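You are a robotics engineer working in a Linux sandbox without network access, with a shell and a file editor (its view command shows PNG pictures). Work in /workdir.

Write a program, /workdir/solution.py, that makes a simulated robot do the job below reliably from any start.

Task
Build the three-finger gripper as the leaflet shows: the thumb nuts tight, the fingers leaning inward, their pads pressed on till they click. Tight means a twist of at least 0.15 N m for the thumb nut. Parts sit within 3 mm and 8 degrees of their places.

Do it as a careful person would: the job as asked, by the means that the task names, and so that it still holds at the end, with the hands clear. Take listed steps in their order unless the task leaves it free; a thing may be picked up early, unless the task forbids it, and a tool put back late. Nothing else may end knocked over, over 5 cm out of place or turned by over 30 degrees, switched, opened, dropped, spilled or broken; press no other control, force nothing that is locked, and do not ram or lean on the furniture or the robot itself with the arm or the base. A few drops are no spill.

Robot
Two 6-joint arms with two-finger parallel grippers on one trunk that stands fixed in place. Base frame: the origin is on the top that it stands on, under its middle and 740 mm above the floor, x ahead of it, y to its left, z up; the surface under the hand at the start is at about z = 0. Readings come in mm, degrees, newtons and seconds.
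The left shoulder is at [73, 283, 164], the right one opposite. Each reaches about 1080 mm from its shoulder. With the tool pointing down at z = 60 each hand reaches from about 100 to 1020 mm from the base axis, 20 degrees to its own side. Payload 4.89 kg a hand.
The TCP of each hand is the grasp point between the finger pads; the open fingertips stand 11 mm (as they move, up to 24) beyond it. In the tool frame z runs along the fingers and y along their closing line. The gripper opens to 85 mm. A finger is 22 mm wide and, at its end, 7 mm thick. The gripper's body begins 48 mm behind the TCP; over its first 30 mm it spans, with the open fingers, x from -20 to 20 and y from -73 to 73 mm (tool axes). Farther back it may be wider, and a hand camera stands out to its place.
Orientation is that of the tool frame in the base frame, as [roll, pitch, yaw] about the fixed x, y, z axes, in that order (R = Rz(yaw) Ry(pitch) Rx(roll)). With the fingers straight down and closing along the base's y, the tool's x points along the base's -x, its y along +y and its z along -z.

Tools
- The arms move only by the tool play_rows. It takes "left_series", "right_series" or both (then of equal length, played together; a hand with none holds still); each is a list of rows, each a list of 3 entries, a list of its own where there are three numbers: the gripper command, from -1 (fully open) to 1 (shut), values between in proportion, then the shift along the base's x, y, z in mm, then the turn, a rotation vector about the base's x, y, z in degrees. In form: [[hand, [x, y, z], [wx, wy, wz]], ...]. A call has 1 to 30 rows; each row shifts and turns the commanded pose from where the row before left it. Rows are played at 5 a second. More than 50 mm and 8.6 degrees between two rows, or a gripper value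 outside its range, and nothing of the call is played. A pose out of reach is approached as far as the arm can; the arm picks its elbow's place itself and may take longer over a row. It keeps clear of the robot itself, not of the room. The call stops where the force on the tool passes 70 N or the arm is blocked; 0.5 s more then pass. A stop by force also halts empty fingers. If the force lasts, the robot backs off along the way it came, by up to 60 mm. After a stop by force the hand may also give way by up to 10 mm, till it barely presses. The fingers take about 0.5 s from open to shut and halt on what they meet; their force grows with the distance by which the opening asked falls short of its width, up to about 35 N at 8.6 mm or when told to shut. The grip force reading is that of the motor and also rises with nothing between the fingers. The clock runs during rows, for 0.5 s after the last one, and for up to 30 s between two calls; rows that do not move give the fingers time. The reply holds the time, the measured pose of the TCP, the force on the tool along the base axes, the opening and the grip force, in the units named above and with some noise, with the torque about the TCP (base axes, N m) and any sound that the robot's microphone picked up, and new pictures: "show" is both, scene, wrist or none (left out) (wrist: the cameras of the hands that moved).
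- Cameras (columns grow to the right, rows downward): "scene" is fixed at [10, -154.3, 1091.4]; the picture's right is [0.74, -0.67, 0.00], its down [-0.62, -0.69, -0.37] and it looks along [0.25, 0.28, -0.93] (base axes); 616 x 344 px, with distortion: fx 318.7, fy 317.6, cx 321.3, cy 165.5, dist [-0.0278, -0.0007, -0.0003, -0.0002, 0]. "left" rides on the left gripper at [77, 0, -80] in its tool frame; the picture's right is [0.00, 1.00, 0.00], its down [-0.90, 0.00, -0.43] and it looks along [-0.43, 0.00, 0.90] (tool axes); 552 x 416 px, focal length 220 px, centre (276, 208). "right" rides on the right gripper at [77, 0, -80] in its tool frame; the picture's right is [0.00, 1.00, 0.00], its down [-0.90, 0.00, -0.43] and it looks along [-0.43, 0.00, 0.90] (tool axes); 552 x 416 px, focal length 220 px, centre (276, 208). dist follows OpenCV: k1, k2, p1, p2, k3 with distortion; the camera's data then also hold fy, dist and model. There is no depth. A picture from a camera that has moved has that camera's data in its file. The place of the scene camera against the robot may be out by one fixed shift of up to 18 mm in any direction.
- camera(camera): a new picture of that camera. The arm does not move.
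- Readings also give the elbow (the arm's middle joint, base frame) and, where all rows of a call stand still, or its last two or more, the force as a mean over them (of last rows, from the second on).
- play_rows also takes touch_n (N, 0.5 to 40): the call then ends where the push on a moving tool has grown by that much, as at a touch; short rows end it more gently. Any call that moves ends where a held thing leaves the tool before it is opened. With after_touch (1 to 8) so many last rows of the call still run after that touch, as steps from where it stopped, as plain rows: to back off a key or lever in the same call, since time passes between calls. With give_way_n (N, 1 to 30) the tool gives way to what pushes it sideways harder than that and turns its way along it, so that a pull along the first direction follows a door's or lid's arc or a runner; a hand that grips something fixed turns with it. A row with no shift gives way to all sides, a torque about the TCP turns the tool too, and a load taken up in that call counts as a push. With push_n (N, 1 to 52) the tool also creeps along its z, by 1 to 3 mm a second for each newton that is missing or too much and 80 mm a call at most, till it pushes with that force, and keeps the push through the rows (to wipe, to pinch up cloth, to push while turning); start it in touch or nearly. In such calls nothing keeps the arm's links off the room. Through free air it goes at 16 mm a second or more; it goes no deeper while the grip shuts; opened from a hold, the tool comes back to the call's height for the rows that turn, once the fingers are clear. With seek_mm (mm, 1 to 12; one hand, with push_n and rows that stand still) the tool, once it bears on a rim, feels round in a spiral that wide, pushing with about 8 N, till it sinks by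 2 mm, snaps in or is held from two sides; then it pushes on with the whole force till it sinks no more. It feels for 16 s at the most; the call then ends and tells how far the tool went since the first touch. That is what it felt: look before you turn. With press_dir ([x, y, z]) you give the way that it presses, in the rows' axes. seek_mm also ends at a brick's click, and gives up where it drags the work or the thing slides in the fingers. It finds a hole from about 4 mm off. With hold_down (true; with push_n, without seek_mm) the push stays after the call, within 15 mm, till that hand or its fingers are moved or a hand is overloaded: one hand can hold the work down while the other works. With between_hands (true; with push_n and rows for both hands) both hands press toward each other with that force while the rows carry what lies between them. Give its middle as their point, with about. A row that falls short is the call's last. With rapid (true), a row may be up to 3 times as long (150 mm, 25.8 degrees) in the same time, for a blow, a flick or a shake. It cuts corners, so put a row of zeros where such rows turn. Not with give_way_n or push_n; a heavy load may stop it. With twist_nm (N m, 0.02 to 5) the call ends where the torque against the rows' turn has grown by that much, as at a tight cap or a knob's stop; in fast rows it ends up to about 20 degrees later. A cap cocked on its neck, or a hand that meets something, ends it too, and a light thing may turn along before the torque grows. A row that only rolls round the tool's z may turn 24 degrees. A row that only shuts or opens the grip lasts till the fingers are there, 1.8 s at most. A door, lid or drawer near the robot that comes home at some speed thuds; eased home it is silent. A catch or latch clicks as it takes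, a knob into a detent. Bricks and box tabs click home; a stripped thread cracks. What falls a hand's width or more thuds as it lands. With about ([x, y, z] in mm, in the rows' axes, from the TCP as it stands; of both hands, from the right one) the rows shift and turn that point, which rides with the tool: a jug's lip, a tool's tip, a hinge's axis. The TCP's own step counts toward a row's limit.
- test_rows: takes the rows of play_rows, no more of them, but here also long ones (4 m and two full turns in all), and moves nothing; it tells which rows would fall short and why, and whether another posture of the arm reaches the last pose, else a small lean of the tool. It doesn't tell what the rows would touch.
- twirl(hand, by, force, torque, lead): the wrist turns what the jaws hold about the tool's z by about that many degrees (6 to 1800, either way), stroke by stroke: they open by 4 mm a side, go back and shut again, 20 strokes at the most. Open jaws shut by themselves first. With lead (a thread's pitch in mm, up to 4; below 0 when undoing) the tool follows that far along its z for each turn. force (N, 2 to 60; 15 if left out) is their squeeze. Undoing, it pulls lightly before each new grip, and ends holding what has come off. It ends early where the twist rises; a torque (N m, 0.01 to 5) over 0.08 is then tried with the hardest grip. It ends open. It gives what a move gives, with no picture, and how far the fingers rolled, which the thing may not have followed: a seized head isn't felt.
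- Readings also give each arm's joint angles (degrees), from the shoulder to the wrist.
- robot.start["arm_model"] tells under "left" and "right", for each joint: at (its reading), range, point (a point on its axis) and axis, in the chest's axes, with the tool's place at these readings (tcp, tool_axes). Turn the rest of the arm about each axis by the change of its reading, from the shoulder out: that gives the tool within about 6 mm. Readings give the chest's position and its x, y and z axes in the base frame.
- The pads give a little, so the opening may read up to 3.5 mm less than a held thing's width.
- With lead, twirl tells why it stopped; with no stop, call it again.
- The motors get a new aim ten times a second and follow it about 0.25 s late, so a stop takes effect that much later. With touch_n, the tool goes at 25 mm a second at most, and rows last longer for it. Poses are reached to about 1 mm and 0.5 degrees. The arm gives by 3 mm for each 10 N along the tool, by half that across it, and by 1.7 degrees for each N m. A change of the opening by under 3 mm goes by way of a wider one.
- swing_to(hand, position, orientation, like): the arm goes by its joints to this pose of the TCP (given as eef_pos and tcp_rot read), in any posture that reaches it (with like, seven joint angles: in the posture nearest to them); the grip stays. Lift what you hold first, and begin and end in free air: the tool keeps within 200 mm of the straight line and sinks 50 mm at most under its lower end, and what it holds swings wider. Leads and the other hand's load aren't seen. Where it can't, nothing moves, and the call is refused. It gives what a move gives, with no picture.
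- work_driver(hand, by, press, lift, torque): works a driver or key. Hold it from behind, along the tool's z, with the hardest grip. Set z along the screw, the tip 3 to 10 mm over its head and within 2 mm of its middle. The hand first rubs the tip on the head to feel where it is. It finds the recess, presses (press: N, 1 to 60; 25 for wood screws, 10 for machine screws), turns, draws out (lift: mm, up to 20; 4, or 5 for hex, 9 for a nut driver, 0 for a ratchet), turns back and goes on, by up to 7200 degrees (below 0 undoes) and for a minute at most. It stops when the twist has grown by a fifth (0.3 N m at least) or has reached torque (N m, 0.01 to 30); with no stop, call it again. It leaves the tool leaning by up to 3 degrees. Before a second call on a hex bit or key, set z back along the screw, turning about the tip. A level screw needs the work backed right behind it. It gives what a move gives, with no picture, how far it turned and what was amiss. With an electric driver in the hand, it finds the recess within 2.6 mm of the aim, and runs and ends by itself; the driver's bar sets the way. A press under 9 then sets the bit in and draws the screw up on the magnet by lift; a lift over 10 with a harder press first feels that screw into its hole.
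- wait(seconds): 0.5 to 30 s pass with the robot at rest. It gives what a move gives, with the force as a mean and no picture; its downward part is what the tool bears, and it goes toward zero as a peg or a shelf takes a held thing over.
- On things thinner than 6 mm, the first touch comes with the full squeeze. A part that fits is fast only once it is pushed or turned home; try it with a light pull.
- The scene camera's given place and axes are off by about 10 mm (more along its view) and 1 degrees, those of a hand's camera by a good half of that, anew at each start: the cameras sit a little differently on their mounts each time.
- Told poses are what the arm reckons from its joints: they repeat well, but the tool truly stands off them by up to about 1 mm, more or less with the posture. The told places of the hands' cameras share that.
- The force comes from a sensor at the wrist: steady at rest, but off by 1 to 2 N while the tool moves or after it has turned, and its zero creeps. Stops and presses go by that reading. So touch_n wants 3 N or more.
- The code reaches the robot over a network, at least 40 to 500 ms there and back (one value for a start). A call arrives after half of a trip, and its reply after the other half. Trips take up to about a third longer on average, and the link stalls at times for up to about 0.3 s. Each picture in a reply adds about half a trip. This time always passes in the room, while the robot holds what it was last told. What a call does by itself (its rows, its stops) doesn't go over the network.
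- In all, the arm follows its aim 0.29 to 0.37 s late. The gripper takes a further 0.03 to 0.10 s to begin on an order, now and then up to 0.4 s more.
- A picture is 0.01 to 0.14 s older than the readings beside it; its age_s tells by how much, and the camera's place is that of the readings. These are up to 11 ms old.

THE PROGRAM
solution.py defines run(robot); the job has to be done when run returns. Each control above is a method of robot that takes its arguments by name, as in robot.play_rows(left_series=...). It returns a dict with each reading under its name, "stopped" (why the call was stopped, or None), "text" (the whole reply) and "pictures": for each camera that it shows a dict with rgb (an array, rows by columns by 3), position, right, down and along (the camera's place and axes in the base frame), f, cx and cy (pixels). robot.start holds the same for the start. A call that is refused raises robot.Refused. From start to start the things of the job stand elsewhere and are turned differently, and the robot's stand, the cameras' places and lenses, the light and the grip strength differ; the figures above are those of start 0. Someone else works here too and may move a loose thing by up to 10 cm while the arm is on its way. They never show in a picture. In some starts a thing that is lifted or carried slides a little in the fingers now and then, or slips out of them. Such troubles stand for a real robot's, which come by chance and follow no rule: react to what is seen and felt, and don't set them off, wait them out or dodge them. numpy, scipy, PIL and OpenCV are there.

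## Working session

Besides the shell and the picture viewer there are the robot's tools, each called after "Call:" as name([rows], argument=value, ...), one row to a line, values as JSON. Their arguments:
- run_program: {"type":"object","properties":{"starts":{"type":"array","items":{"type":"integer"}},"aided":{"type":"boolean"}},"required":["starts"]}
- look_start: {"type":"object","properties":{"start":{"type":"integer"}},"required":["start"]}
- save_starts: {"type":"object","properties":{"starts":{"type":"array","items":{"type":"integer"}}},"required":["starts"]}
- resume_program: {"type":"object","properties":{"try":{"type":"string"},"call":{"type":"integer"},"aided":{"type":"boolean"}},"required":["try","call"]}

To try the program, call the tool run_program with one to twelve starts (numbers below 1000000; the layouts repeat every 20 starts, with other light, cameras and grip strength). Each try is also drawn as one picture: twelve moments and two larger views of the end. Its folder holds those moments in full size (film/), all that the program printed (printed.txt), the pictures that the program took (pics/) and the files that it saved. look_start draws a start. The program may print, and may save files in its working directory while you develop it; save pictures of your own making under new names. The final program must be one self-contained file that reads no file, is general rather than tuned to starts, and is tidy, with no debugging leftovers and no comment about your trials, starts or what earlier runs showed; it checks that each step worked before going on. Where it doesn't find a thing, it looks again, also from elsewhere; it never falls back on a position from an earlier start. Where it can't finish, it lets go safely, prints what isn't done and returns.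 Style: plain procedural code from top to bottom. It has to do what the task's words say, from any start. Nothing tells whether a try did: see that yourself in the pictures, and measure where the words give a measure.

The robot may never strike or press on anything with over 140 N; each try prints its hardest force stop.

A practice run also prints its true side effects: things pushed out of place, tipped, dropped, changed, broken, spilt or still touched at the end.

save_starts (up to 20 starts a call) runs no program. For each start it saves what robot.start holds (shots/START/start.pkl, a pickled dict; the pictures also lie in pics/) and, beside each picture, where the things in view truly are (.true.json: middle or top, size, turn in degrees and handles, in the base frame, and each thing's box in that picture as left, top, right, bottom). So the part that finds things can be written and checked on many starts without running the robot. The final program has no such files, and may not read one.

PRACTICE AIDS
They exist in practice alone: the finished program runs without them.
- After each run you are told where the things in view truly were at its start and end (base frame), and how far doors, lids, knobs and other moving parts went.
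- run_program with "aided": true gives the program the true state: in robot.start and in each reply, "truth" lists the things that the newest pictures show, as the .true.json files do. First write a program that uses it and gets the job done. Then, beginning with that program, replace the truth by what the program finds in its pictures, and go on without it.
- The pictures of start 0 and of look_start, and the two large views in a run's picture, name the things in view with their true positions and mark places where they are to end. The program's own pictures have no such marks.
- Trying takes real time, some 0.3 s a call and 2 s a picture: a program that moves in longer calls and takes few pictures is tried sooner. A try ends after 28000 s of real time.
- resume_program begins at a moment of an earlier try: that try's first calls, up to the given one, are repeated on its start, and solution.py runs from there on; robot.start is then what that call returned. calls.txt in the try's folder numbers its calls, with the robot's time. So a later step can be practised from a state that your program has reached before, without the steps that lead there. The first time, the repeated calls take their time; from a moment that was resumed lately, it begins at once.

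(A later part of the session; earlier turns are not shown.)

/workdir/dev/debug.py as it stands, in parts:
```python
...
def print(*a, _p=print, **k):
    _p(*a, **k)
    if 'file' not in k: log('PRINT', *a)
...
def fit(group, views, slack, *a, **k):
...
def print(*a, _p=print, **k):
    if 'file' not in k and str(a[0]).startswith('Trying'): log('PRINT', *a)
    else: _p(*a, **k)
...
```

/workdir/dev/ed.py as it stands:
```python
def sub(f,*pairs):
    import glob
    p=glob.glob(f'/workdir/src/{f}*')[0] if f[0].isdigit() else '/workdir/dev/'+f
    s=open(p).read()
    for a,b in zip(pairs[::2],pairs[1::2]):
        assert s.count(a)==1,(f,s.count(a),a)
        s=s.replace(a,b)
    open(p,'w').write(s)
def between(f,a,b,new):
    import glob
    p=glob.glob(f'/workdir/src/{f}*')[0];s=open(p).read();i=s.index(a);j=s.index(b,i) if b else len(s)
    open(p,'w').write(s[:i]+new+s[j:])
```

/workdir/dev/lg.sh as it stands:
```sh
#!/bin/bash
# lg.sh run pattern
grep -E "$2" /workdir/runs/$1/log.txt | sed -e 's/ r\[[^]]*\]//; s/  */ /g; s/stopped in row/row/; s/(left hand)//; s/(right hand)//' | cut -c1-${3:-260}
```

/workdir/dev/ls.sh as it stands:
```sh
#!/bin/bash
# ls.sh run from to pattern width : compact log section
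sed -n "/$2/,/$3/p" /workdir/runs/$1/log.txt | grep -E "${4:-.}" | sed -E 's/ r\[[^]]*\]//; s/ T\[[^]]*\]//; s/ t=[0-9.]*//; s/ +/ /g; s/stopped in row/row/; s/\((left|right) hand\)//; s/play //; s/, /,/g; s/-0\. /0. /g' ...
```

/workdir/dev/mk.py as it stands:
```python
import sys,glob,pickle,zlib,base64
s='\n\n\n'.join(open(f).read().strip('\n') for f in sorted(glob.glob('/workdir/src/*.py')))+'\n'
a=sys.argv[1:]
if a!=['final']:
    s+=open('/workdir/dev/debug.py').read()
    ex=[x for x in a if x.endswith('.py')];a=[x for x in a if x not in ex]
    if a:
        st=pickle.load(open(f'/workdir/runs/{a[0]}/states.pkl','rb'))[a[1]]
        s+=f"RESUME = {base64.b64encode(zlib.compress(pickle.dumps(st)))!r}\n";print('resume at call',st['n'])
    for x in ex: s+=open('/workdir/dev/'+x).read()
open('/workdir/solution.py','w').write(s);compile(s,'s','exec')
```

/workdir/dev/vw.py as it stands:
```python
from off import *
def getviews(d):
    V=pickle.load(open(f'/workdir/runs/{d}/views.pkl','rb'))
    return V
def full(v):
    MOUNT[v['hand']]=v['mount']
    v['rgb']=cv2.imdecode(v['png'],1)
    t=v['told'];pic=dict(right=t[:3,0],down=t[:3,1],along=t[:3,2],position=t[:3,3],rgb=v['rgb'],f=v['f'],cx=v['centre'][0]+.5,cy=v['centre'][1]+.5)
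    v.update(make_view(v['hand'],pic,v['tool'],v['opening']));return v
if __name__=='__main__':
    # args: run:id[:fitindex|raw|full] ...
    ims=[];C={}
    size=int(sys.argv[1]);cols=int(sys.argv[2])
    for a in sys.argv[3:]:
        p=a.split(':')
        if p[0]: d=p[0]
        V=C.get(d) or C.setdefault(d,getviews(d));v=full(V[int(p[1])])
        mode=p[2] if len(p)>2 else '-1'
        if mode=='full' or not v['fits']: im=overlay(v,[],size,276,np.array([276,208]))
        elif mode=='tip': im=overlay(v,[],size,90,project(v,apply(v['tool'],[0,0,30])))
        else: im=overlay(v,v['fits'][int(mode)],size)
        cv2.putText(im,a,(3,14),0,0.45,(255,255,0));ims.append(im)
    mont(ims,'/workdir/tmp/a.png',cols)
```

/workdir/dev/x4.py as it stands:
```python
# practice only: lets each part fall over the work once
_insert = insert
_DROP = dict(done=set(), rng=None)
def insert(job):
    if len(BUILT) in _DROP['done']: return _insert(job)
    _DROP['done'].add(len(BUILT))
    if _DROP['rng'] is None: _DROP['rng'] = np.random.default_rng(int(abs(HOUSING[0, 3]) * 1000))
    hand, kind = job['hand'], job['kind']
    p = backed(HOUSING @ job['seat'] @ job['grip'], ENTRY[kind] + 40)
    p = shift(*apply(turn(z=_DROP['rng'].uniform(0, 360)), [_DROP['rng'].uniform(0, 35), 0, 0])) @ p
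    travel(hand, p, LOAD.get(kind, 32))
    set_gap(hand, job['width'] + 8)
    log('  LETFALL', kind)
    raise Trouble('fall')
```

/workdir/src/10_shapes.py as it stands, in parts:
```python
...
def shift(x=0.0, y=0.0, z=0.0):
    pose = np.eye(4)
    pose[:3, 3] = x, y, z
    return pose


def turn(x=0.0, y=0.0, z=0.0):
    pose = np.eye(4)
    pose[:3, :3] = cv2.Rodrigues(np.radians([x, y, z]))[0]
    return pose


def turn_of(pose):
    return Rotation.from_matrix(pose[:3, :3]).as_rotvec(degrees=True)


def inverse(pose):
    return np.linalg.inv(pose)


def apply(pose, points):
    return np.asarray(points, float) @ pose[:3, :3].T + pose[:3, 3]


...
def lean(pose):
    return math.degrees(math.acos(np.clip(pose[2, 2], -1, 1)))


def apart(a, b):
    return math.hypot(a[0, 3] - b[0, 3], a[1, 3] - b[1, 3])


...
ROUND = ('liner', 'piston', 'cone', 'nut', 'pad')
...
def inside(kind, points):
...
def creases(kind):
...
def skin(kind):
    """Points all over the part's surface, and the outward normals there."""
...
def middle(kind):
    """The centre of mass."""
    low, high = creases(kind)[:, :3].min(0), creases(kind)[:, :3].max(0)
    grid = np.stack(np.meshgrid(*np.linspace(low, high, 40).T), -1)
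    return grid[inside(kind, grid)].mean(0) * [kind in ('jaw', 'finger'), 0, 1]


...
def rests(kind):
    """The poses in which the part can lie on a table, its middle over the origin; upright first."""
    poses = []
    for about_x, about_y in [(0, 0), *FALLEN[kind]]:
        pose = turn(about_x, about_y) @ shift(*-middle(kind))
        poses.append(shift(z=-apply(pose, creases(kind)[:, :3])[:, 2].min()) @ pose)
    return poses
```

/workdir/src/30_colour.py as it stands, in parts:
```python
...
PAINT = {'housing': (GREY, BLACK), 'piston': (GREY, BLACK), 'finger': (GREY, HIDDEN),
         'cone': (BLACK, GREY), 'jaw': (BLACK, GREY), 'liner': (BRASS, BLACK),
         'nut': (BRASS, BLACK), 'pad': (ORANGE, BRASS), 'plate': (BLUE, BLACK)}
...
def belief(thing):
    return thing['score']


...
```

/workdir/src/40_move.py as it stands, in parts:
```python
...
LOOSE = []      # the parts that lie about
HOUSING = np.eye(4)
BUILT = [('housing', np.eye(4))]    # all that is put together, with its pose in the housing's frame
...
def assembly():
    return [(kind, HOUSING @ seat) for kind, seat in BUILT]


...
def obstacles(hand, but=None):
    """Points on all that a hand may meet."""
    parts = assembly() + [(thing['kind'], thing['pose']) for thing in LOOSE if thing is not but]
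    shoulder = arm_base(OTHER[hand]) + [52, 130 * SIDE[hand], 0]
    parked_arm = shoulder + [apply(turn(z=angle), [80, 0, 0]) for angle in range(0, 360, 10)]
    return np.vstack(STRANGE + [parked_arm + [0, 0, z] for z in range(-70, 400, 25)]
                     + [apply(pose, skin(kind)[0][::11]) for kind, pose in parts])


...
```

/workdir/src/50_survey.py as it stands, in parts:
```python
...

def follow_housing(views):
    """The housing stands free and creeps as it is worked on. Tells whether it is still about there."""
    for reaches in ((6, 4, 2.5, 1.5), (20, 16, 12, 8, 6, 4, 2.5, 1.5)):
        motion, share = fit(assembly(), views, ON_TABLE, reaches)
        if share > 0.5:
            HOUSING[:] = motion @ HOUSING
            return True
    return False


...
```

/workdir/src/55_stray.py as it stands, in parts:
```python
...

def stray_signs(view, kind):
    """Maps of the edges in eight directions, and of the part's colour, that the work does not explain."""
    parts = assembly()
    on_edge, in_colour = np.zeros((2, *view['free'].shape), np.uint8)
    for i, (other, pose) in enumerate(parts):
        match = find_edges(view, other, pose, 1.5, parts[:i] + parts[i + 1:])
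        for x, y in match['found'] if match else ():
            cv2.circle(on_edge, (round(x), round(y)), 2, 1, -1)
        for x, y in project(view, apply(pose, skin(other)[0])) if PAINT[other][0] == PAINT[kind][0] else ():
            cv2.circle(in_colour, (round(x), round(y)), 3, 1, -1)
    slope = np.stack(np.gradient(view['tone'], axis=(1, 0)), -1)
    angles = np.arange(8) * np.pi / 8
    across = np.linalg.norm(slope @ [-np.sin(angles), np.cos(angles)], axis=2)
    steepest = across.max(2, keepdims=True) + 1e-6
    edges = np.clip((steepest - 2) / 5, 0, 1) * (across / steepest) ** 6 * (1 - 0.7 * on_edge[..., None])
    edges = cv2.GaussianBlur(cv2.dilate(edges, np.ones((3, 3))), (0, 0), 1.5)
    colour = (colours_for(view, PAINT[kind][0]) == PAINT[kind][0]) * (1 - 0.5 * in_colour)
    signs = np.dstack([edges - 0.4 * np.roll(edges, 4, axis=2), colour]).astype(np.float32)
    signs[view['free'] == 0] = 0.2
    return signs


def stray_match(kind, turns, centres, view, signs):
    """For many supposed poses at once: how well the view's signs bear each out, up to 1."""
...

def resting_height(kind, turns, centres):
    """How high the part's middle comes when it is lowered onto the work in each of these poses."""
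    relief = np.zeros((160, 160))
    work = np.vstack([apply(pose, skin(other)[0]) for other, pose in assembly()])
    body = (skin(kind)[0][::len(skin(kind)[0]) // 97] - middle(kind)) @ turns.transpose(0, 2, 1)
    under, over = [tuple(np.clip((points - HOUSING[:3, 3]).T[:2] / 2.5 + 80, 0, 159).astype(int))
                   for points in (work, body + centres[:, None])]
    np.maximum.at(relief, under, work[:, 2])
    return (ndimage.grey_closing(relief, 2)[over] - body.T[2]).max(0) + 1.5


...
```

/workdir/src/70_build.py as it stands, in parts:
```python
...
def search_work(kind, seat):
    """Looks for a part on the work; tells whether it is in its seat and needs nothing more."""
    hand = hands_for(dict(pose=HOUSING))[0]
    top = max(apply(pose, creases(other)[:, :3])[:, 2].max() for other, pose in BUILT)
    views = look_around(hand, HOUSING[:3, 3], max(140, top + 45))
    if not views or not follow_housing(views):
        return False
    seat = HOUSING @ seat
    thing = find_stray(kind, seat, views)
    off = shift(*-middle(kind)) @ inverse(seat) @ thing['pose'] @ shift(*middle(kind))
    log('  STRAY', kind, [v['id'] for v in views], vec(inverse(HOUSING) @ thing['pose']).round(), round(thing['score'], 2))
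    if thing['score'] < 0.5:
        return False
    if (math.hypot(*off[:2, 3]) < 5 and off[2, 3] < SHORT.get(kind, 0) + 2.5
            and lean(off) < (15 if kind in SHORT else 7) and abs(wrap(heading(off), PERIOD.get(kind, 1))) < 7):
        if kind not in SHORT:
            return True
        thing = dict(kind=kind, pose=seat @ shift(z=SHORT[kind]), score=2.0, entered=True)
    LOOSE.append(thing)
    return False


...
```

View /workdir/tmp/a.png

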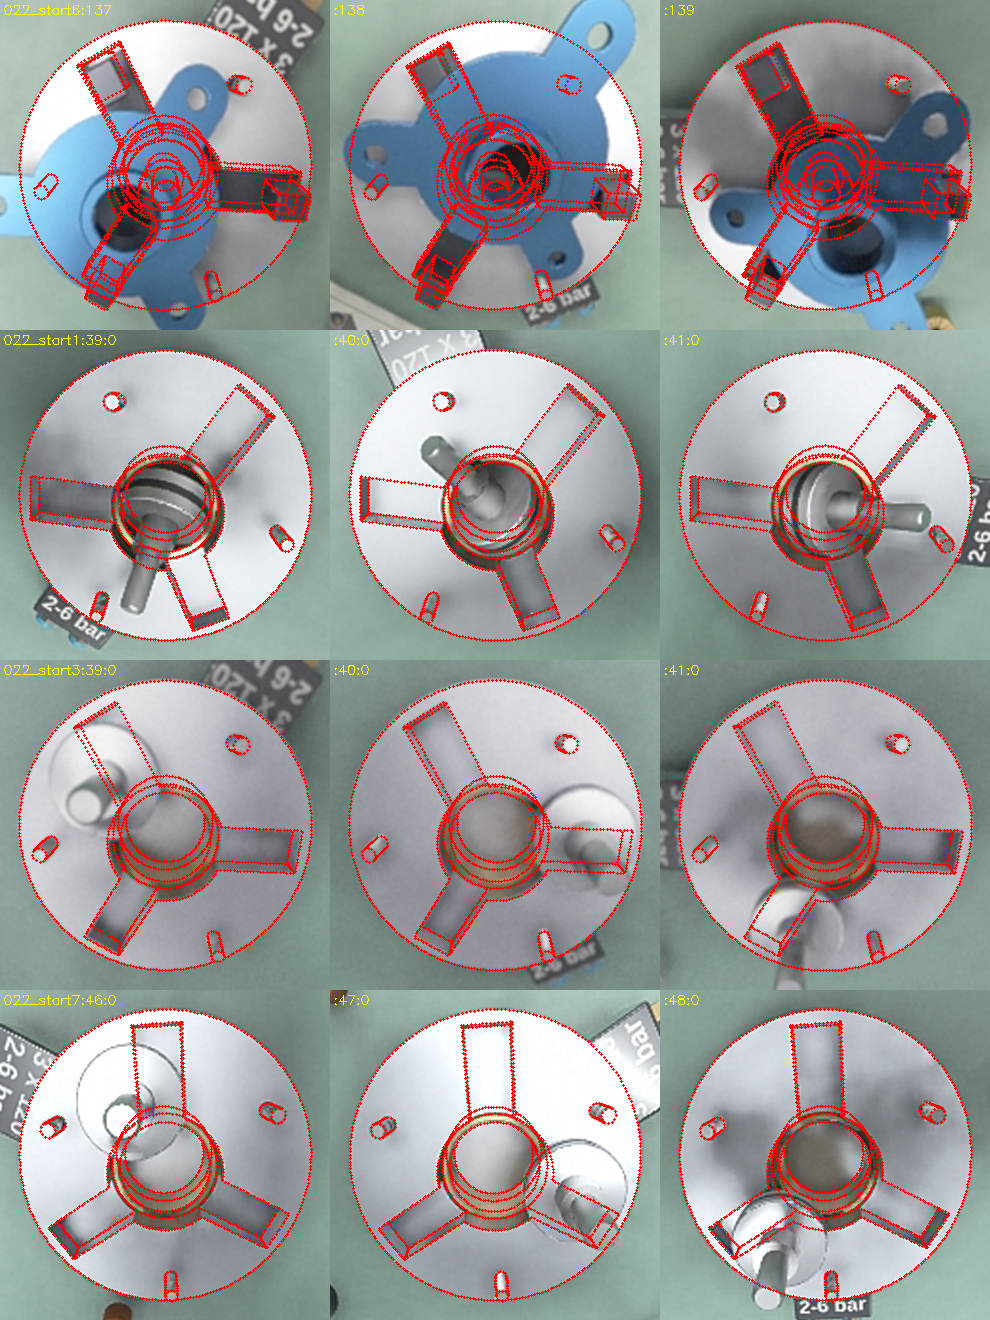

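```bash
cd /workdir/dev && python3 vw.py 330 3 022_start1:39 :40 :41 022_start3:39 :40 :41 022_start7:46 :47 :48; cat > t14.py <<'E'
from vw import *
import glob
for d in [g.split('/')[-1] for a in sys.argv[1:] for g in sorted(glob.glob('/workdir/runs/'+a+'*'))]:
    V=getviews(d)
    for v in V:
        s=v.get('stray')
        if s and s['ids'][0]==v['id']:
            tr=[t for t in s['truth'] or [] if s['kind'] in t['name'] and math.hypot(t['centre'][0]-s['H'][0,3],t['centre'][1]-s['H'][1,3])<110]
            print(d,s['kind'],s['ids'],[(t['centre'],t.get('foot_top_z')) for t in tr], apply(v['fits'][-1][0][1],middle(s['kind'])), round(lean(v['fits'][-1][0][1])))
print(tr)
E
python3 t14.py 020 021 022
```

```text
021_start0 liner [28, 29, 30] [([275.0, -14.0, 26.0], [12.0, 40.0])] [275.63 -14.78  27.39] 1
021_start0 nut [90, 91, 92] [([311.0, -28.0, 72.0], [63.0, 81.0]), ([251.0, 20.0, 66.0], [57.0, 75.0]), ([240.0, -56.0, 66.0], [57.0, 75.0])] [310.82 -27.99  73.55] 4
021_start13 liner [55, 56, 57] [([384.0, -451.0, 26.0], [12.0, 40.0])] [ 384.78 -451.89   26.69] 0
021_start18 liner [52, 53, 54] [([172.0, -96.0, 26.0], [12.0, 40.0])] [171.91 -95.34  27.69] 1
021_start18 nut [116, 117, 118] [([129.0, -116.0, 66.0], [57.0, 75.0]), ([169.0, -50.0, 66.0], [57.0, 75.0])] [ 129.46 -115.44   65.16] 179
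021_start18 nut [150, 151, 152] [([207.0, -116.0, 66.0], [57.0, 75.0]), ([131.0, -115.0, 66.0], [57.0, 75.0]), ([170.0, -50.0, 66.0], [57.0, 75.0])] [ 207.27 -115.29   64.88] 177
021_start18 nut [156, 157, 158] [([207.0, -116.0, 66.0], [57.0, 75.0]), ([131.0, -115.0, 66.0], [57.0, 75.0]), ([170.0, -50.0, 66.0], [57.0, 75.0])] [ 207.27 -115.01   65.01] 177
022_start1 liner [21, 22, 23] [([338.0, 30.0, 54.0], [23.0, 86.0])] [338.9   30.72  54.11] 117
022_start1 piston [39, 40, 41] [([328.0, 29.0, 53.0], [18.0, 88.0])] [339.11  30.44  43.39] 49
022_start3 liner [21, 22, 23] [([382.0, -116.0, 66.0], [52.0, 80.0])] [ 380.92 -116.33   64.92] 178
022_start3 piston [39, 40, 41] [([353.0, -62.0, 78.0], [52.0, 105.0])] [352.05 -63.05  63.49] 0
022_start6 liner [21, 22, 23] [([467.0, -47.0, 66.0], [52.0, 80.0])] [468.23 -47.36  66.67] 179
022_start6 piston [39, 40, 41] [([470.0, -102.0, 78.0], [52.0, 105.0])] [ 469.92 -101.94   53.69] 176
022_start6 cone [60, 61, 62] [([477.0, -54.0, 58.0], [35.0, 82.0])] [475.78 -54.2   56.55] 42
022_start6 cone [67, 68, 69] [([477.0, -53.0, 59.0], [35.0, 82.0])] [475.52 -53.52  56.69] 42
022_start6 jaw [111, 112, 113] [([468.0, -38.0, 56.0], [40.0, 72.0]), ([532.0, -78.0, 68.0], [52.0, 84.0]), ([466.0, -96.0, 56.0], [40.0, 72.0])] [534.46 -79.12  53.99] 179
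022_start6 jaw [117, 118, 119] [([468.0, -38.0, 56.0], [40.0, 72.0]), ([532.0, -78.0, 68.0], [52.0, 84.0]), ([466.0, -96.0, 56.0], [40.0, 72.0])] [534.31 -79.08  61.56] 0
022_start7 liner [21, 22, 23] [([337.0, -57.0, 66.0], [52.0, 80.0])] [337.61 -56.66  66.54] 179
022_start7 liner [28, 29, 30] [([341.0, -38.0, 54.0], [21.0, 87.0])] [341.13 -37.36  53.77] 130
022_start7 piston [46, 47, 48] [([329.0, -7.0, 78.0], [52.0, 105.0])] [328.75  -5.3   54.67] 171
022_start7 piston [52, 53, 54] [([329.0, -7.0, 78.0], [52.0, 105.0])] [329.26  -5.23  55.21] 176
022_start7 piston [58, 59, 60] [([329.0, -7.0, 78.0], [52.0, 105.0])] [329.31  -5.26  54.9 ] 173
022_start7 piston [64, 65, 66] [([329.0, -7.0, 78.0], [52.0, 105.0])] [329.12  -4.96  54.84] 171
022_start7 piston [70, 71, 72] [([329.0, -7.0, 78.0], [52.0, 105.0])] [329.29  -5.2   55.22] 175
022_start7 piston [76, 77, 78] [([331.0, -7.0, 78.0], [52.0, 105.0])] [330.92  -5.36  54.09] 172
022_start7 piston [82, 83, 84] [([331.0, -7.0, 78.0], [52.0, 105.0])] [330.78  -5.34  55.08] 172
022_start7 piston [88, 89, 90] [([331.0, -7.0, 78.0], [52.0, 105.0])] [331.18  -5.31  54.19] 174
022_start7 piston [94, 95, 96] [([331.0, -7.0, 78.0], [52.0, 105.0])] [331.62  -5.63  63.71] 1
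[{'name': 'piston', 'centre': [331.0, -7.0, 78.0], 'size': [37.0, 37.0, 52.0], 'yaw': -73.0, 'tilt': 0, 'foot_top_z': [52.0, 105.0]}]
```

View /workdir/tmp/a.png

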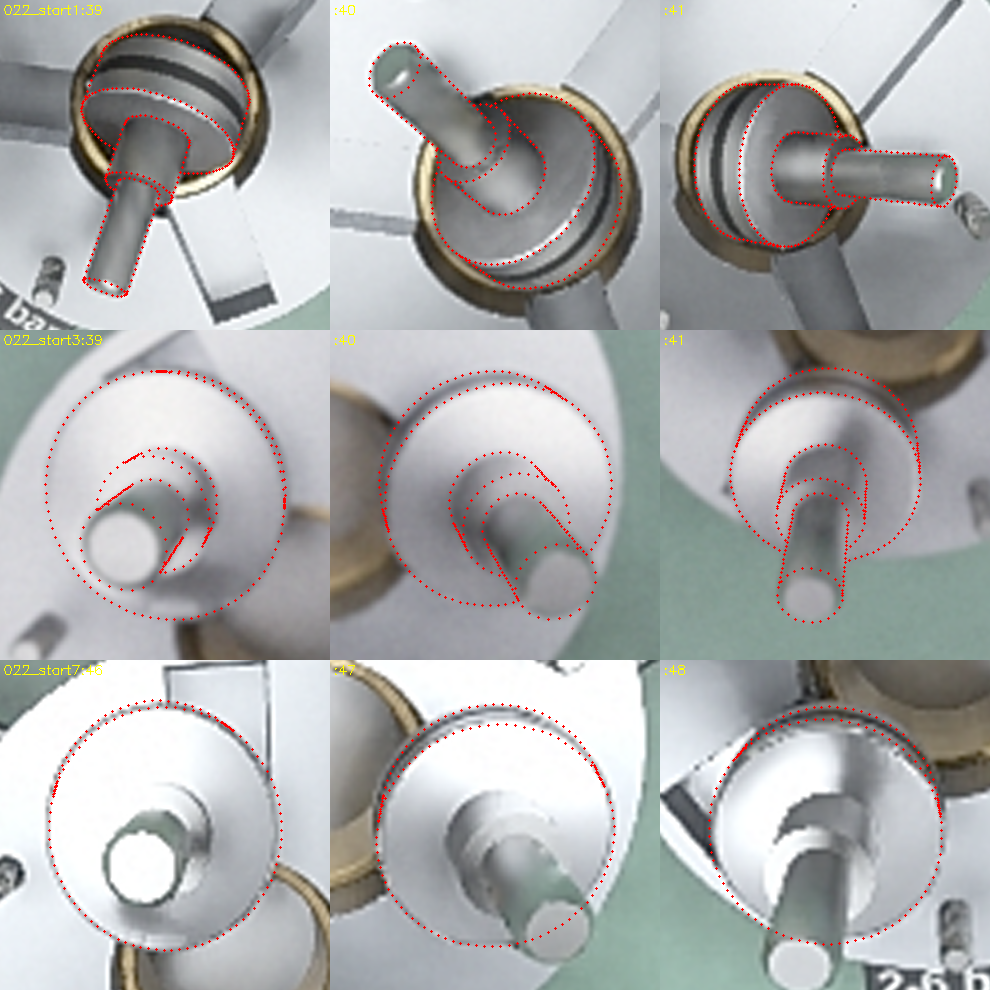

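```bash
cd /workdir/dev && python3 - <<'E'
from ed import *
between('55','def resting_height','', '''def solid_work():
    """The table and the work as a grid of 2 mm cubes round the housing."""
    grid = np.stack(np.meshgrid(*[np.r_[-120:120:2]] * 2, np.r_[-1:160:2], indexing='ij'), -1) + HOUSING[:3, 3]
    return np.any([grid[..., 2] < 0] + [inside(kind, apply(inverse(pose), grid)) for kind, pose in assembly()], 0)


def cubes_of(kind, turns, centres):
    """For many supposed poses at once: where points just under the part's surface fall in that grid."""
    points, normals = [values[::len(values) // 97] for values in skin(kind)]
    body = (points - normals - middle(kind)) @ turns.transpose(0, 2, 1) + centres[:, None]
    return tuple(np.clip((body - HOUSING[:3, 3] + [121, 121, 2]) / 2, 0, [119, 119, 80]).astype(int).T)


def stray_score(kind, turns, centres, evidence, solid):
    match = np.mean([stray_match(kind, turns, centres, view, signs) for view, signs in evidence], axis=0)
    return match - 2 * solid[cubes_of(kind, turns, centres)].mean(0)


def stray_guesses(kind, seat, evidence, solid):
    """The likeliest poses on and beside the work: many are drawn by lot, and the best are bettered."""
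    lot, count = np.random.default_rng(0), 40000
    lying = Rotation.from_matrix(np.array(rests(kind))[lot.integers(len(rests(kind)), size=count), :3, :3])
    tipped = Rotation.from_rotvec(lot.normal(size=(count, 3)) * lot.choice([0, 0.3, 1], (count, 1)))
    turns = (Rotation.from_rotvec(np.outer(lot.uniform(0, 2 * np.pi, count), [0, 0, 1])) * tipped * lying).as_matrix()
    centres = HOUSING[:3, 3] + lot.normal(size=(count, 3)) * [38, 38, 0] + [0, 0, 80]
    x, y, z = cubes_of(kind, turns, centres)
    centres[:, 2] += 2 * ((solid * np.arange(solid.shape[2])).max(2)[x, y] - z).max(0) + 3     # until it rests
    turns[:50], centres[:50] = seat[:3, :3], apply(seat, middle(kind)) + np.outer(range(50), [0, 0, 1])
    for keep, spread in ((200, 4), (200, 3), (100, 3), (100, 2), (50, 2), (50, 1), (12, 0)):
        score = stray_score(kind, turns, centres, evidence, solid).reshape(-1, 50)
        best = (score.argmax(1) + 50 * np.arange(len(score)))[np.argsort(-score.max(1))[:keep]]
        change = lot.normal(size=(50 * keep, 6)) * spread * (np.arange(50 * keep) % 50)[:, None] ** 0.5 / 7
        turns = Rotation.from_rotvec(0.07 * change[:, 3:]).as_matrix() @ turns[best.repeat(50)]
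        centres = centres[best.repeat(50)] + change[:, :3]
    return [shift(*centre) @ turn(*turn_of(axes)) @ shift(*-middle(kind))
            for axes, centre in zip(turns[::50], centres[::50])]


def find_stray(kind, seat, views):
    """The part of that kind that the views show lying anyhow on or against the work."""
    evidence, solid, things = [(view, stray_signs(view, kind)) for view in views], solid_work(), []
    for pose in stray_guesses(kind, seat, evidence, solid):
        centre = pose @ shift(*middle(kind))
        motion, share = fit([(kind, pose)], views, (2, 2, 2, 6, 6, 6 * (kind not in ROUND)), (4, 2.5, 1.5),
                            frame=centre, others=assembly())
        centre = motion @ centre @ turn(y=180 * (kind == 'liner' and lean(centre) > 90))    # its ends are alike
        if kind in ROUND:
            centre = centre @ turn(z=math.degrees(math.atan2(-centre[2, 1], -centre[2, 0])))
        score = math.sqrt(share) * stray_score(kind, centre[None, :3, :3], centre[None, :3, 3], evidence, solid)[0]
        things.append(dict(kind=kind, pose=centre @ shift(*-middle(kind)), score=score, astray=True))
    return max(things, key=belief)
''')
E
cat > t14.py <<'E'
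from vw import *
import glob
alt='alt' in sys.argv
for d in [g.split('/')[-1] for a in sys.argv[1:] for g in sorted(glob.glob('/workdir/runs/'+a+('' if 'start' in a else '*')))]:
    V=getviews(d);n=0
    for v in V:
        s=v.get('stray')
        if s and s['ids'][0]==v['id']:
            n+=1
            if d=='022_start7' and n>4: break
            tr=[t for t in s['truth'] or [] if s['kind'] in t['name'] and math.hypot(t['centre'][0]-s['H'][0,3],t['centre'][1]-s['H'][1,3])<110]
            HOUSING[:]=s['H'];BUILT[:]=s['B'];W=[full(V[i]) for i in s['ids']]
            t0=time.time();t=find_stray(s['kind'],s['seat'],W);p=apply(t['pose'],creases(s['kind'])[:,:3])
            print(d,s['kind'],s['ids'][0],[(t['centre'],t.get('tilt')) for t in tr], ((p.min(0)+p.max(0))/2).round(), round(lean(t['pose'])),round(t['score'],2),round(time.time()-t0),
              {k:round(find_stray(k,s['seat'],W)['score'],2) for k in ('piston','finger','nut','jaw','pad') if alt and PAINT[k][0]!=PAINT[s['kind']][0]},flush=True)
E
(python3 t14.py 021 alt > ../tmp/o1 &  python3 t14.py 022 alt > ../tmp/o2; wait); cat ../tmp/o1 ../tmp/o2 | sed 's/np.float64//g'
```

```text
021_start0 liner 28 [([275.0, -14.0, 26.0], 0)] [276. -15.  27.] 1 0.56 8 {'piston': (0.46), 'finger': (0.41), 'jaw': (0.5), 'pad': (0.27)}
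021_start0 nut 90 [([311.0, -28.0, 72.0], 0), ([251.0, 20.0, 66.0], 0), ([240.0, -56.0, 66.0], 0)] [311. -28.  72.] 3 0.68 11 {'piston': (0.3), 'finger': (0.38), 'jaw': (0.4), 'pad': (0.23)}
021_start13 liner 55 [([384.0, -451.0, 26.0], 0)] [ 385. -452.   27.] 0 0.54 7 {'piston': (0.48), 'finger': (0.44), 'jaw': (0.4), 'pad': (0.44)}
021_start18 liner 52 [([172.0, -96.0, 26.0], 0)] [172. -95.  28.] 0 0.55 7 {'piston': (0.42), 'finger': (0.45), 'jaw': (0.47), 'pad': (0.86)}
021_start18 nut 116 [([129.0, -116.0, 66.0], 180), ([169.0, -50.0, 66.0], 0)] [ 129. -115.   67.] 178 0.62 9 {'piston': (0.33), 'finger': (0.4), 'jaw': (0.49), 'pad': (0.88)}
021_start18 nut 150 [([207.0, -116.0, 66.0], 180), ([131.0, -115.0, 66.0], 0), ([170.0, -50.0, 66.0], 0)] [ 207. -115.   66.] 177 0.57 8 {'piston': (0.3), 'finger': (0.41), 'jaw': (0.44), 'pad': (0.72)}
021_start18 nut 156 [([207.0, -116.0, 66.0], 180), ([131.0, -115.0, 66.0], 0), ([170.0, -50.0, 66.0], 0)] [ 207. -115.   67.] 176 0.59 10 {'piston': (0.3), 'finger': (0.42), 'jaw': (0.45), 'pad': (0.86)}
022_start1 liner 21 [([338.0, 30.0, 54.0], 64)] [339.  31.  54.] 63 0.66 8 {'piston': (0.48), 'finger': (0.36), 'jaw': (0.44), 'pad': (0.26)}
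022_start1 piston 39 [([328.0, 29.0, 53.0], 51)] [333.  31.  48.] 48 0.41 8 {'nut': (0.24), 'jaw': (0.49), 'pad': (0.21)}
022_start3 liner 21 [([382.0, -116.0, 66.0], 0)] [ 381. -116.   65.] 2 0.59 7 {'piston': (0.36), 'finger': (0.37), 'jaw': (0.43), 'pad': (0.2)}
022_start3 piston 39 [([353.0, -62.0, 78.0], 0)] [352. -63.  78.] 0 0.45 8 {'nut': (0.25), 'jaw': (0.46), 'pad': (0.22)}
022_start6 liner 21 [([467.0, -47.0, 66.0], 0)] [468. -47.  67.] 1 0.62 7 {'piston': (0.54), 'finger': (0.52), 'jaw': (0.49), 'pad': (0.27)}
022_start6 piston 39 [([470.0, -102.0, 78.0], 0)] [ 470. -102.   78.] 0 0.46 8 {'nut': (0.77), 'jaw': (0.44), 'pad': (0.28)}
022_start6 cone 60 [([477.0, -54.0, 58.0], 43)] [476. -54.  57.] 42 0.58 7 {'piston': (0.31), 'finger': (0.52), 'nut': (0.69), 'pad': (0.26)}
022_start6 cone 67 [([477.0, -53.0, 59.0], 43)] [475. -53.  57.] 42 0.57 8 {'piston': (0.34), 'finger': (0.51), 'nut': (0.77), 'pad': (0.27)}
022_start6 jaw 111 [([468.0, -38.0, 56.0], 0), ([532.0, -78.0, 68.0], 0), ([466.0, -96.0, 56.0], 0)] [532. -79.  67.] 1 0.7 8 {'piston': (0.34), 'finger': (0.36), 'nut': (0.63), 'pad': (0.26)}
022_start6 jaw 117 [([468.0, -38.0, 56.0], 0), ([532.0, -78.0, 68.0], 0), ([466.0, -96.0, 56.0], 0)] [532. -79.  68.] 0 0.73 7 {'piston': (0.35), 'finger': (0.34), 'nut': (0.8), 'pad': (0.28)}
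022_start7 liner 21 [([337.0, -57.0, 66.0], 0)] [338. -57.  67.] 0 0.64 6 {'piston': (0.46), 'finger': (0.44), 'jaw': (0.32), 'pad': (0.84)}
022_start7 liner 28 [([341.0, -38.0, 54.0], 52)] [341. -37.  54.] 50 0.73 5 {'piston': (0.3), 'finger': (0.41), 'jaw': (0.45), 'pad': (0.86)}
022_start7 piston 46 [([329.0, -7.0, 78.0], 0)] [329.  -6.  78.] 2 0.46 6 {'nut': (0.27), 'jaw': (0.41), 'pad': (0.85)}
022_start7 piston 52 [([329.0, -7.0, 78.0], 0)] [330.  -5.  78.] 1 0.47 6 {'nut': (0.26), 'jaw': (0.39), 'pad': (0.85)}
```

```bash
cd /workdir/dev && python3 - <<'E'
from ed import *
sub('55','''def stray_signs(view, kind):
    """Maps of the edges in eight directions, and of the part's colour, that the work does not explain."""
    parts = assembly()
''','''def stray_signs(view, kind, parts):
    """Maps of the edges in eight directions, and of the kind's colour, that the known parts do not explain."""
''','''def solid_work():
    """The table and the work as a grid of 2 mm cubes round the housing."""''','''def solid_cubes(parts):
    """The table and the parts as a grid of 2 mm cubes round the housing."""''',
'for kind, pose in assembly()], 0)','for kind, pose in parts], 0)',
'''    evidence, solid, things = [(view, stray_signs(view, kind)) for view in views], solid_work(), []
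''','''    parts = assembly() + [(thing['kind'], thing['pose']) for thing in LOOSE
                          if belief(thing) > 0.55 and apart(thing['pose'], HOUSING) < 180]
    evidence, solid, things = [(view, stray_signs(view, kind, parts)) for view in views], solid_cubes(parts), []
''','frame=centre, others=assembly())','frame=centre, others=parts)')
sub('50','def follow_housing(views):','def follow_housing(views, least=0.5):','''        if share > 0.5:
            HOUSING''','''        if share > least:
            HOUSING''')
sub('70','if not views or not follow_housing(views):','if not views or not follow_housing(views, 0.33):',"if thing['score'] < 0.5:\n        return False\n    if (math","if thing['score'] < 0.38:\n        return False\n    thing['score'] += 0.2\n    if (math")
E
cd .. && python3 dev/mk.py 021_start8 7plate x4.py
```

```text
resume at call 230
```

Call:
resume_program(try="021_start8", call=230, aided=true)

```text
start 8: the program ran to its end; ended at 5863 s after 3106 calls; force stops 0; side effects: none; picture: runs/023_start8/film.png
truly, at the start (base frame, mm): gripper housing middle [397.0, -52.0, 35.0], turned -154.0 degrees; cylinder liner middle [192.0, 167.0, 14.0], turned -151.0 degrees; piston middle [206.0, 34.0, 26.0], turned 11.0 degrees; wedge cone middle [186.0, -106.0, 12.0], turned 175.0 degrees; cover plate middle [495.0, -431.0, 10.0], turned 162.0 degrees; gripper finger middle [318.0, 237.0, 26.0], turned 99.0 degrees; sliding jaw middle [337.0, 125.0, 16.0], turned -113.0 degrees; gripper finger middle [403.0, 169.0, 26.0], turned 4.0 degrees; sliding jaw middle [517.0, 360.0, 16.0], turned -40.0 degrees; gripper finger middle [263.0, 170.0, 26.0], turned -81.0 degrees; thumb nut middle [282.0,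 -219.0, 9.0], turned 84.0 degrees; finger pad middle [528.0, -57.0, 10.0], turned -160.0 degrees; thumb nut middle [373.0, -191.0, 9.0], turned 149.0 degrees; finger pad middle [557.0, -200.0, 10.0], turned 172.0 degrees; finger pad middle [608.0, -212.0, 10.0], turned -2.0 degrees; parts bin middle [668.0, 520.0, 63.0], turned -90.0 degrees
truly, at the end (base frame, mm): gripper housing middle [400.0, -67.0, 35.0], turned -156.0 degrees; piston middle [416.0, -62.0, 38.0], turned 35.0 degrees; wedge cone middle [415.0, -62.0, 52.0], turned 166.0 degrees; cover plate middle [404.0, -60.0, 62.0], turned 84.0 degrees; sliding jaw middle [402.0, -32.0, 56.0], turned -157.0 degrees; gripper finger middle [393.0, -93.0, 85.0], turned -36.0 degrees; sliding jaw middle [450.0, -66.0, 56.0], turned 84.0 degrees; gripper finger middle [454.0, -66.0, 85.0], turned 84.0 degrees; sliding jaw middle [395.0, -90.0, 56.0], turned -36.0 degrees; gripper finger middle [401.0, -30.0, 85.0], turned -157.0 degrees; thumb nut middle [441.0, -27.0, 66.0], turned -165.0 degrees; finger pad middle [415.0, -13.0, 62.0], turned -105.0 degrees; thumb nut middle [372.0, -57.0, 66.0], turned -169.0 degrees; finger pad middle [405.0, -39.0, 111.0], turned 167.0 degrees; thumb nut middle [433.0, -102.0, 66.0], turned 129.0 degrees; finger pad middle [399.0, -85.0, 111.0], turned -39.0 degrees
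tall(kind, *a)
  File "solution.py", line 1553, in install
    raise Trouble(f'no {kind} could be fitted')
<run_path>.Trouble: no pad could be fitted
```

```bash
cd /workdir; python3 dev/st.py 023; dev/lg.sh 023_start8 'SPREAD|SEATED (finger|pad)'; cd dev; python3 t14.py 023 | sed 's/np.float64//g; s/\.0//g'
```

```text
023_start8|plaR !fall STRAY5/0.77|plaR~9>0|plaL i-17 s-17 s-16 i-16 s-16 s-16 i-16 s-16 s-15 i-16 s-15 s-15 i-15 s-15 s-15 i-15 s-15 s-15 !in|plaL|nutR !fall STRAY31/0.69|nutR~1>0|nutL|nutR~|nutL !fall|nutR DROP[373, -190, 104]|nutR~53>0|nutL|nutR~90>0|nutL !fall|nutR~90>0|nutL|finL !fall STRAY82/0.47|finR~1>0|finL|finL !fall STRAY98/0.43|finR~10>0 !finger STRAY105/0.42|finR~11>0 !finger STRAY111/0.41|finR~13>0 !finger STRAY117/0.42|finL|finR~74>0|finL !fall STRAY151/0.48|finR~|finL|padR~|padL !fall STRAY169/0.6|padL~3>0 !pad STRAY175/0.53|padL~3>0 !pad STRAY181/0.62|padL~2>0 !was STRAY187/0.64|padL~2>0 !pad STRAY193/0.62|padR|padR p-1.7,-0/0.75 !fall STRAY207/0.65|padL~3>0 !pad STRAY213/0.63|padL~2>0 !pad STRAY219/0.62|padL~2>0 !pad STRAY225/0.63|padR i-8 i-8 i-8 i-8 i-8 i-8 i-8 i-8 i-8 i-8 i-8 i-8 i-8 i-8 !in|padL i-8 i-8 i-8 i-7 i-8 i-7 i-7 i-8 i-8 i-8 i-7 i-8 i-6 i-5 !in|padL~1>0 !pad STRAY267/0.62|padR~2>0 !pad STRAY273/0.62|padR~1>0 !pad STRAY279/0.62|padR~1>0 !pad STRAY285/0.62|padR~1>0 !pad STRAY291/0.63|padR~2>0 !pad STRAY297/0.61|padR~2>0 !was STRAY303/0.53|padL i-8 i-8 i-8 i-8 i-8 i-8 i-8 i-8 i-8 i-8 i-8 i-8 i-8 i-8 !in|padL i-8 i-8 i-8 i-6 i-6 i-6 i-6 i-6 i-6 i-6 i-6 i-6 i-6 i-6 !in|padR~3>0 !pad STRAY345/0.61|padR~2>0 !pad STRAY351/0.61|padL~180>90|padL~90>0|padL CRASH !*a
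 SPREAD finger 1.2 row 5 : the force on the tool changed by as much as was asked; the commanded pose now lies on the row's line, as far along as the tool got
 SEATED finger 1.07 0.66
 SPREAD finger 1.8 row 7 : the force on the tool changed by as much as was asked; the commanded pose now lies on the row's line, as far along as the tool got
 SEATED finger 1.61 0.69
 SPREAD finger 1.0 row 6 : the force on the tool changed by as much as was asked; the commanded pose now lies on the row's line, as far along as the tool got
 SEATED finger 1.37 0.66
 SPREAD pad 1.1 None
 SEATED pad 2.72 0.89
 SPREAD pad 0.9 None
 SEATED pad 2.39 0.78
023_start8 plate 5 [([407, -51, 75], 9)] [395. -42.  73.] 9 0.77 9 {}
023_start8 nut 31 [([440, -37, 66], 0)] [441. -36.  66.] 1 0.69 7 {}
023_start8 finger 82 [([418, -21, 83], 0)] [418. -20.  83.] 1 0.47 7 {}
023_start8 finger 98 [([398, -9, 85], 0)] [339. -39.  30.] 10 0.43 7 {}
023_start8 finger 105 [([398, -9, 85], 0)] [340. -38.  29.] 19 0.41 7 {}
023_start8 finger 111 [([398, -9, 85], 0)] [340. -40.  27.] 8 0.42 7 {}
023_start8 finger 117 [([398, -9, 85], 0)] [338. -39.  25.] 12 0.42 7 {}
023_start8 finger 151 [([390, -77, 85], 0), ([455, -33, 78], 0), ([398, -9, 85], 0)] [456. -33.  78.] 0 0.48 8 {}
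023_start8 pad 169 [([413, 3, 62], 0)] [413.   4.  60.] 3 0.6 6 {}
023_start8 pad 175 [([413, 3, 62], 0)] [413.   4.  60.] 3 0.53 7 {}
023_start8 pad 181 [([413, 3, 62], 0)] [413.   4.  60.] 2 0.62 7 {}
023_start8 pad 187 [([413, 3, 62], 0)] [413.   4.  60.] 2 0.64 7 {}
023_start8 pad 193 [([413, 3, 62], 0)] [413.   4.  60.] 2 0.62 8 {}
023_start8 pad 207 [([413, 3, 62], 0), ([402, -21, 111], 3)] [287. -44.   9.] 3 0.86 7 {}
023_start8 pad 213 [([413, 3, 62], 0), ([402, -21, 111], 3)] [287. -44.   9.] 2 0.86 6 {}
023_start8 pad 219 [([412, 0, 62], 0), ([402, -26, 111], 3)] [287. -44.   9.] 3 0.86 6 {}
023_start8 pad 225 [([412, -1, 62], 0), ([402, -26, 111], 3)] [286. -43.   8.] 2 0.85 7 {}
023_start8 pad 267 [([413, -5, 62], 0), ([402, -31, 111], 3)] [413.  -4.  60.] 2 0.62 7 {}
023_start8 pad 273 [([412, -9, 62], 0), ([402, -35, 111], 3)] [412.  -8.  60.] 1 0.62 7 {}
023_start8 pad 279 [([413, -9, 62], 0), ([403, -35, 111], 3)] [413.  -8.  60.] 1 0.62 7 {}
023_start8 pad 285 [([413, -9, 62], 0), ([403, -35, 111], 3)] [413.  -8.  60.] 1 0.62 6 {}
023_start8 pad 291 [([415, -10, 62], 0), ([405, -35, 111], 3)] [415.  -9.  60.] 2 0.63 7 {}
023_start8 pad 297 [([415, -10, 62], 0), ([405, -35, 111], 3)] [415.  -9.  60.] 2 0.61 6 {}
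023_start8 pad 303 [([415, -10, 62], 0), ([405, -35, 111], 3)] [415.  -8.  60.] 3 0.53 7 {}
023_start8 pad 345 [([415, -11, 62], 0), ([405, -36, 111], 3)] [415. -10.  60.] 2 0.61 7 {}
023_start8 pad 351 [([415, -13, 62], 0), ([404, -39, 111], 3)] [415. -12.  60.] 2 0.61 6 {}
```

```bash
cd /workdir && dev/ls.sh 023_start8 7plate 8nut 'JOB|HAND|fit |INSERT|SEEK|PRINT|confirm' 130 | head -52
```

```text
 JOB plate right True [ 497. -419. 0. 0. 0. 12.] [437. 0. 0. 0. 0.] lean 0 0 w 28.8 44.8
 confirm plate 1 [ 0.81 -1.07 0. 0. 0. -0.13] 0.87
 confirm plate 2 [ 0.38 -0.29 0. 0. 0. 0. ] 0.85
 HAND pick_up plate 2 [ 0.47 1.06 0. 0. 0. 0.28] 0.8
PRINT Trying again: fall.
 fit follow_housing housing 7 [5,6,7] [0.28 0.86 0. 0. 0. 0.14] 0.47
 JOB plate right False [403. -39. 67. 10. 0. 52.] [507. 46. 82. 4. 0.] lean 9 0 w 28.8 44.8
 fit confirm plate 1 [8] [ 0.09 -0.32 0. 0. 0. 0. ] 0.9
 confirm stray 0.9
 fit confirm plate 1 [9] [-0.3 0.43 0. 0. 0. 0. ] 0.76
 confirm stray 0.76
 JOB plate left True [315. 50. 0. 0. 0. 30.] [449. -55. 8. 0. 0.] lean 0 0 w 28.8 44.8
 confirm plate 1 [-0.16 -0.91 0. 0. 0. -0.23] 0.89
 confirm plate 2 [ 0.38 -0.03 0. 0. 0. 0.2 ] 0.84
 HAND pick_up plate 12 [-0.26 0.25 0. 0. 0. -0.03] 0.79
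 HAND held_pose plate 13 [ 0.03 -0.11 0. 0. 0. -1.77] 0.57
 fit follow_housing housing 7 [13] [-0.2 -0.79 0. 0. 0. -0.11] 0.8
 HAND held_pose plate 14 [ 0.47 0.19 0. 0. 0. -1.34] 0.52
 fit follow_housing housing 7 [14] [-0.19 0.34 0. 0. 0. 0.06] 0.8
 INSERT plate [ 0.16 0.24 -17.1 -0.1 0. -0.03]
 SEEK plate [ 0.16 0.24 -17.1 -0.1 0. -0.03]
 SEEK plate [ 0.03 2.15 -16.3 0. 0.1 1.17]
 HAND held_pose plate 15 [-0.44 -0.08 0. 0. 0. -2.06] 0.54
 fit follow_housing housing 7 [15] [ 0.19 -0.34 0. 0. 0. 0.02] 0.79
 INSERT plate [ -0.14 0.05 -16.3 0. 0.1 -0.02]
 SEEK plate [ -0.15 -0.05 -16.3 0. 0.1 -0.02]
 SEEK plate [ -1.61 0.39 -15.7 -0.1 -0.3 0.88]
 HAND held_pose plate 16 [-0.39 -0.35 0. 0. 0. -2.03] 0.54
 fit follow_housing housing 7 [16] [ 0.07 -0.11 0. 0. 0. -0.01] 0.82
 INSERT plate [ -0.02 -0.28 -15.8 -0.1 -0.3 0.2 ]
 SEEK plate [ -0.02 -0.28 -15.7 -0.1 -0.3 0.2 ]
 SEEK plate [ -1.69 0.16 -15.2 -0.1 -0.4 1. ]
 HAND held_pose plate 17 [-0.75 0.16 0. 0. 0. -2.48] 0.51
 fit follow_housing housing 7 [17] [-0.03 0.24 0. 0. 0. 0.01] 0.8
 INSERT plate [ 0.2 -0.34 -15.5 -0.1 0.2 0.27]
 SEEK plate [ -0.22 -0.49 -15.4 -0.1 -0.2 -0.13]
 SEEK plate [ -0.15 1.11 -15. 0. 0. 0.77]
 HAND held_pose plate 18 [-0.63 0.23 0. 0. 0. -2.31] 0.51
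 fit follow_housing housing 7 [18] [-0.24 0.01 0. 0. 0. -0.05] 0.81
 INSERT plate [ -0.03 -0.33 -15.1 0. 0. 0.09]
 SEEK plate [ -0.03 -0.33 -15.1 0. 0. 0.09]
 SEEK plate [ 0.64 1.1 -15.1 0. -0.1 0.89]
 HAND held_pose plate 19 [-0.73 0.11 0. 0. 0. -2.23] 0.49
 fit follow_housing housing 7 [19] [ 0.25 -0.01 0. 0. 0. 0.02] 0.8
 INSERT plate [ -0.17 0.13 -15.3 0. 0.1 0.09]
 SEEK plate [ -0.17 0.13 -15.2 0. -0.1 -0.01]
 SEEK plate [ -2.24 0.61 -15.2 0. -0.1 1.29]
PRINT Trying again: the plate would not go in.
 JOB plate left True [315. 50. 0. 0. 0. 0.] [449. -55. -22. 0. 0.] lean 0 0 w 28.8 44.8
 confirm plate 1 [ 0.33 0.66 0. 0. 0. -7.16] 0.88
 confirm plate 2 [ 0.51 -0.17 0. 0. 0. -0.09] 0.83
 HAND pick_up plate 22 [-0.43 0.62 0. 0. 0. 0.33] 0.79
```

```bash
cd /workdir && dev/ls.sh 023_start8 15pad 16pad 'JOB|HAND|fit |INSERT|SEEK|PRINT|confirm' 130 | grep -n -B14 -A12 -m1 'INSERT'
```

```text
18- fit confirm pad 1 [222] [-0.68 -1.82 0. 0. 0. 0. ] 0.86
19- confirm stray 0.86
20-PRINT Trying again: the fingers met something on their way to the pad.
21- fit follow_housing housing 15 [225,226,227] [ 0.15 -0.87 0. 0. 0. -0.27] 0.68
22- JOB pad right True [287. -44. 0. 0. 0. 0.] [440. 59. -11. 0. 0.] lean 0 0 w 16.8 32.8
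23- confirm pad 1 [ 0.54 0.66 0. 0. 0. 0. ] 0.85
24- confirm pad 2 [ 0.67 0.18 0. 0. 0. 0. ] 0.83
25- HAND pick_up pad 230 [-1.05 -0.03 0. 0. 0. 0. ] 0.83
26- HAND held_pose pad 231 [-0.11 -0.21 0. 0. 0. 0. ] 0.82
27- fit follow_housing housing 15 [231] [-0.49 -0.4 0. 0. 0. 0.43] 0.77
28- fit take_aim finger 1 [231] [ 0.02 0.13 0. 0.46 0.25 -0.19] 0.87
29- HAND held_pose pad 232 [ 0.11 0.13 0. 0. 0. 0. ] 0.81
30- fit follow_housing housing 15 [232] [ 0.31 0.39 0. 0. 0. -0.08] 0.77
31- fit take_aim finger 1 [231,232] [-0.18 -0.09 0. 0.38 0.22 -0.01] 0.85
32: INSERT pad [-0.5 -0.35 -8.2 0.1 0. -0.3 ]
33- HAND held_pose pad 233 [-0.23 0. 0. 0. 0. 0. ] 0.83
34- fit follow_housing housing 15 [233] [-0.01 -0.16 0. 0. 0. -0.06] 0.76
35- fit take_aim finger 1 [233] [-0.16 0.12 0. 0.4 0.31 0.02] 0.86
36- INSERT pad [-0.25 -0.11 -8.2 0.1 0. 0.15]
37- HAND held_pose pad 234 [ 0.13 0.09 0. 0. 0. 0. ] 0.8
38- fit follow_housing housing 15 [234] [-0.17 0. 0. 0. 0. 0.03] 0.77
39- fit take_aim finger 1 [234] [-0.28 0.06 0. 0.46 0.39 -0.01] 0.87
40- INSERT pad [-0.46 -0.3 -8.3 -0.2 0. -0.02]
41- HAND held_pose pad 235 [-0.39 -0.13 0. 0. 0. 0. ] 0.82
42- fit follow_housing housing 15 [235] [ 0.36 0.24 0. 0. 0. -0.06] 0.76
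43- fit take_aim finger 1 [235] [-0.24 -0.02 0. 0.38 0.37 -0.3 ] 0.86
44- INSERT pad [-0.66 -0.03 -8.3 0.2 -0.1 -0.38]
```

```bash
cd /workdir/dev && python3 vw.py 400 3 023_start8:12 :13:0 :14:0 :22 :23:0 :24:0 :232:0 :233:0 :233:2; cd ..; dev/ls.sh 023_start8 'pic 232' 'pic 236' '#' 170;  dev/ls.sh 023_start8 'pic 22 ' '8nut' 'HAND|INS|SEEK|fit' 170
```

```text
 #2241 pic 232 right
 #2242 right 2 p[394.8,-74.9,143.1] F[-0.5,-0.8,0.0] w16.8 f43.9
 #2243 right 8 {'touch_n': 4} p[395.4,-74.5,139.7] F[-0.4,0.4,1.0] w16.8 f43.6 row 4 : TOUCH
 #2244 right 2 p[395.2,-74.7,144.9] F[-0.2,-0.7,-0.8] w16.8 f43.7
 #2245 right 2 p[393.7,-74.8,152.0] F[0.1,-0.5,-0.2] w16.8 f43.6
 #2246 pic 233 right
 #2247 right 2 p[395.0,-74.3,143.6] F[0.6,-0.2,0.5] w16.8 f43.7
 #2248 right 4 p[394.5,-75.0,143.8] F[0.2,0.1,0.2] w16.8 f43.7
 #2249 right 8 {'touch_n': 4} p[394.8,-74.7,139.7] F[-0.3,-0.3,0.9] w16.8 f44.2 row 4 : TOUCH
 #2250 right 2 p[394.7,-74.8,145.1] F[-0.5,-0.6,-0.4] w16.8 f44.1
 #2251 right 2 p[394.4,-75.5,152.5] F[0.1,-0.2,-0.2] w16.8 f43.5
 #2252 pic 234 right
 #2253 right 2 p[394.5,-75.4,143.7] F[-0.5,-0.4,0.1] w16.8 f43.9
 #2254 right 8 {'touch_n': 4} p[394.8,-75.0,139.8] F[-0.1,0.0,1.0] w16.8 f43.6 row 4 : TOUCH
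 #2255 right 2 p[394.3,-75.9,145.2] F[0.2,-0.4,-0.5] w16.8 f43.6
 #2256 right 2 p[394.2,-74.5,152.4] F[-0.3,-0.2,-0.7] w16.8 f43.6
 #2257 pic 235 right
 #2258 right 2 p[394.4,-73.7,143.0] F[-0.1,0.2,-0.9] w16.8 f43.7
 #2259 right 4 p[394.6,-74.0,143.2] F[0.3,-0.1,-0.3] w16.8 f43.8
 #2260 right 8 {'touch_n': 4} p[394.9,-73.6,139.8] F[0.0,0.7,1.4] w16.8 f43.8 row 4 : TOUCH
 #2261 right 2 p[394.9,-73.7,145.1] F[0.4,0.1,-0.6] w16.8 f44.2
 #2262 right 2 p[393.6,-74.3,152.2] F[-0.6,0.5,-0.4] w16.8 f44.3
 #2263 pic 236 right
 HAND pick_up plate 22 [-0.43 0.62 0. 0. 0. 0.33] 0.79
 HAND held_pose plate 23 [ 0.33 -0.22 0. 0. 0. 0.09] 0.77
 fit follow_housing housing 7 [23] [-0.29 0.02 0. 0. 0. -0.06] 0.87
 HAND held_pose plate 24 [ 0.44 -0.07 0. 0. 0. 0.15] 0.77
 fit follow_housing housing 7 [24] [ 0.15 -0.16 0. 0. 0. 0. ] 0.85
 INSERT plate [-0.1 -0.03 0.4 0.1 -0.3 -0.22]
 fit follow_housing housing 7 [25] [-0.12 0.26 0. 0. 0. 0.02] 0.59
 fit check_seat plate 1 [25] [-0.1 0.19 0. 0. 0. -0.09] 0.85
```

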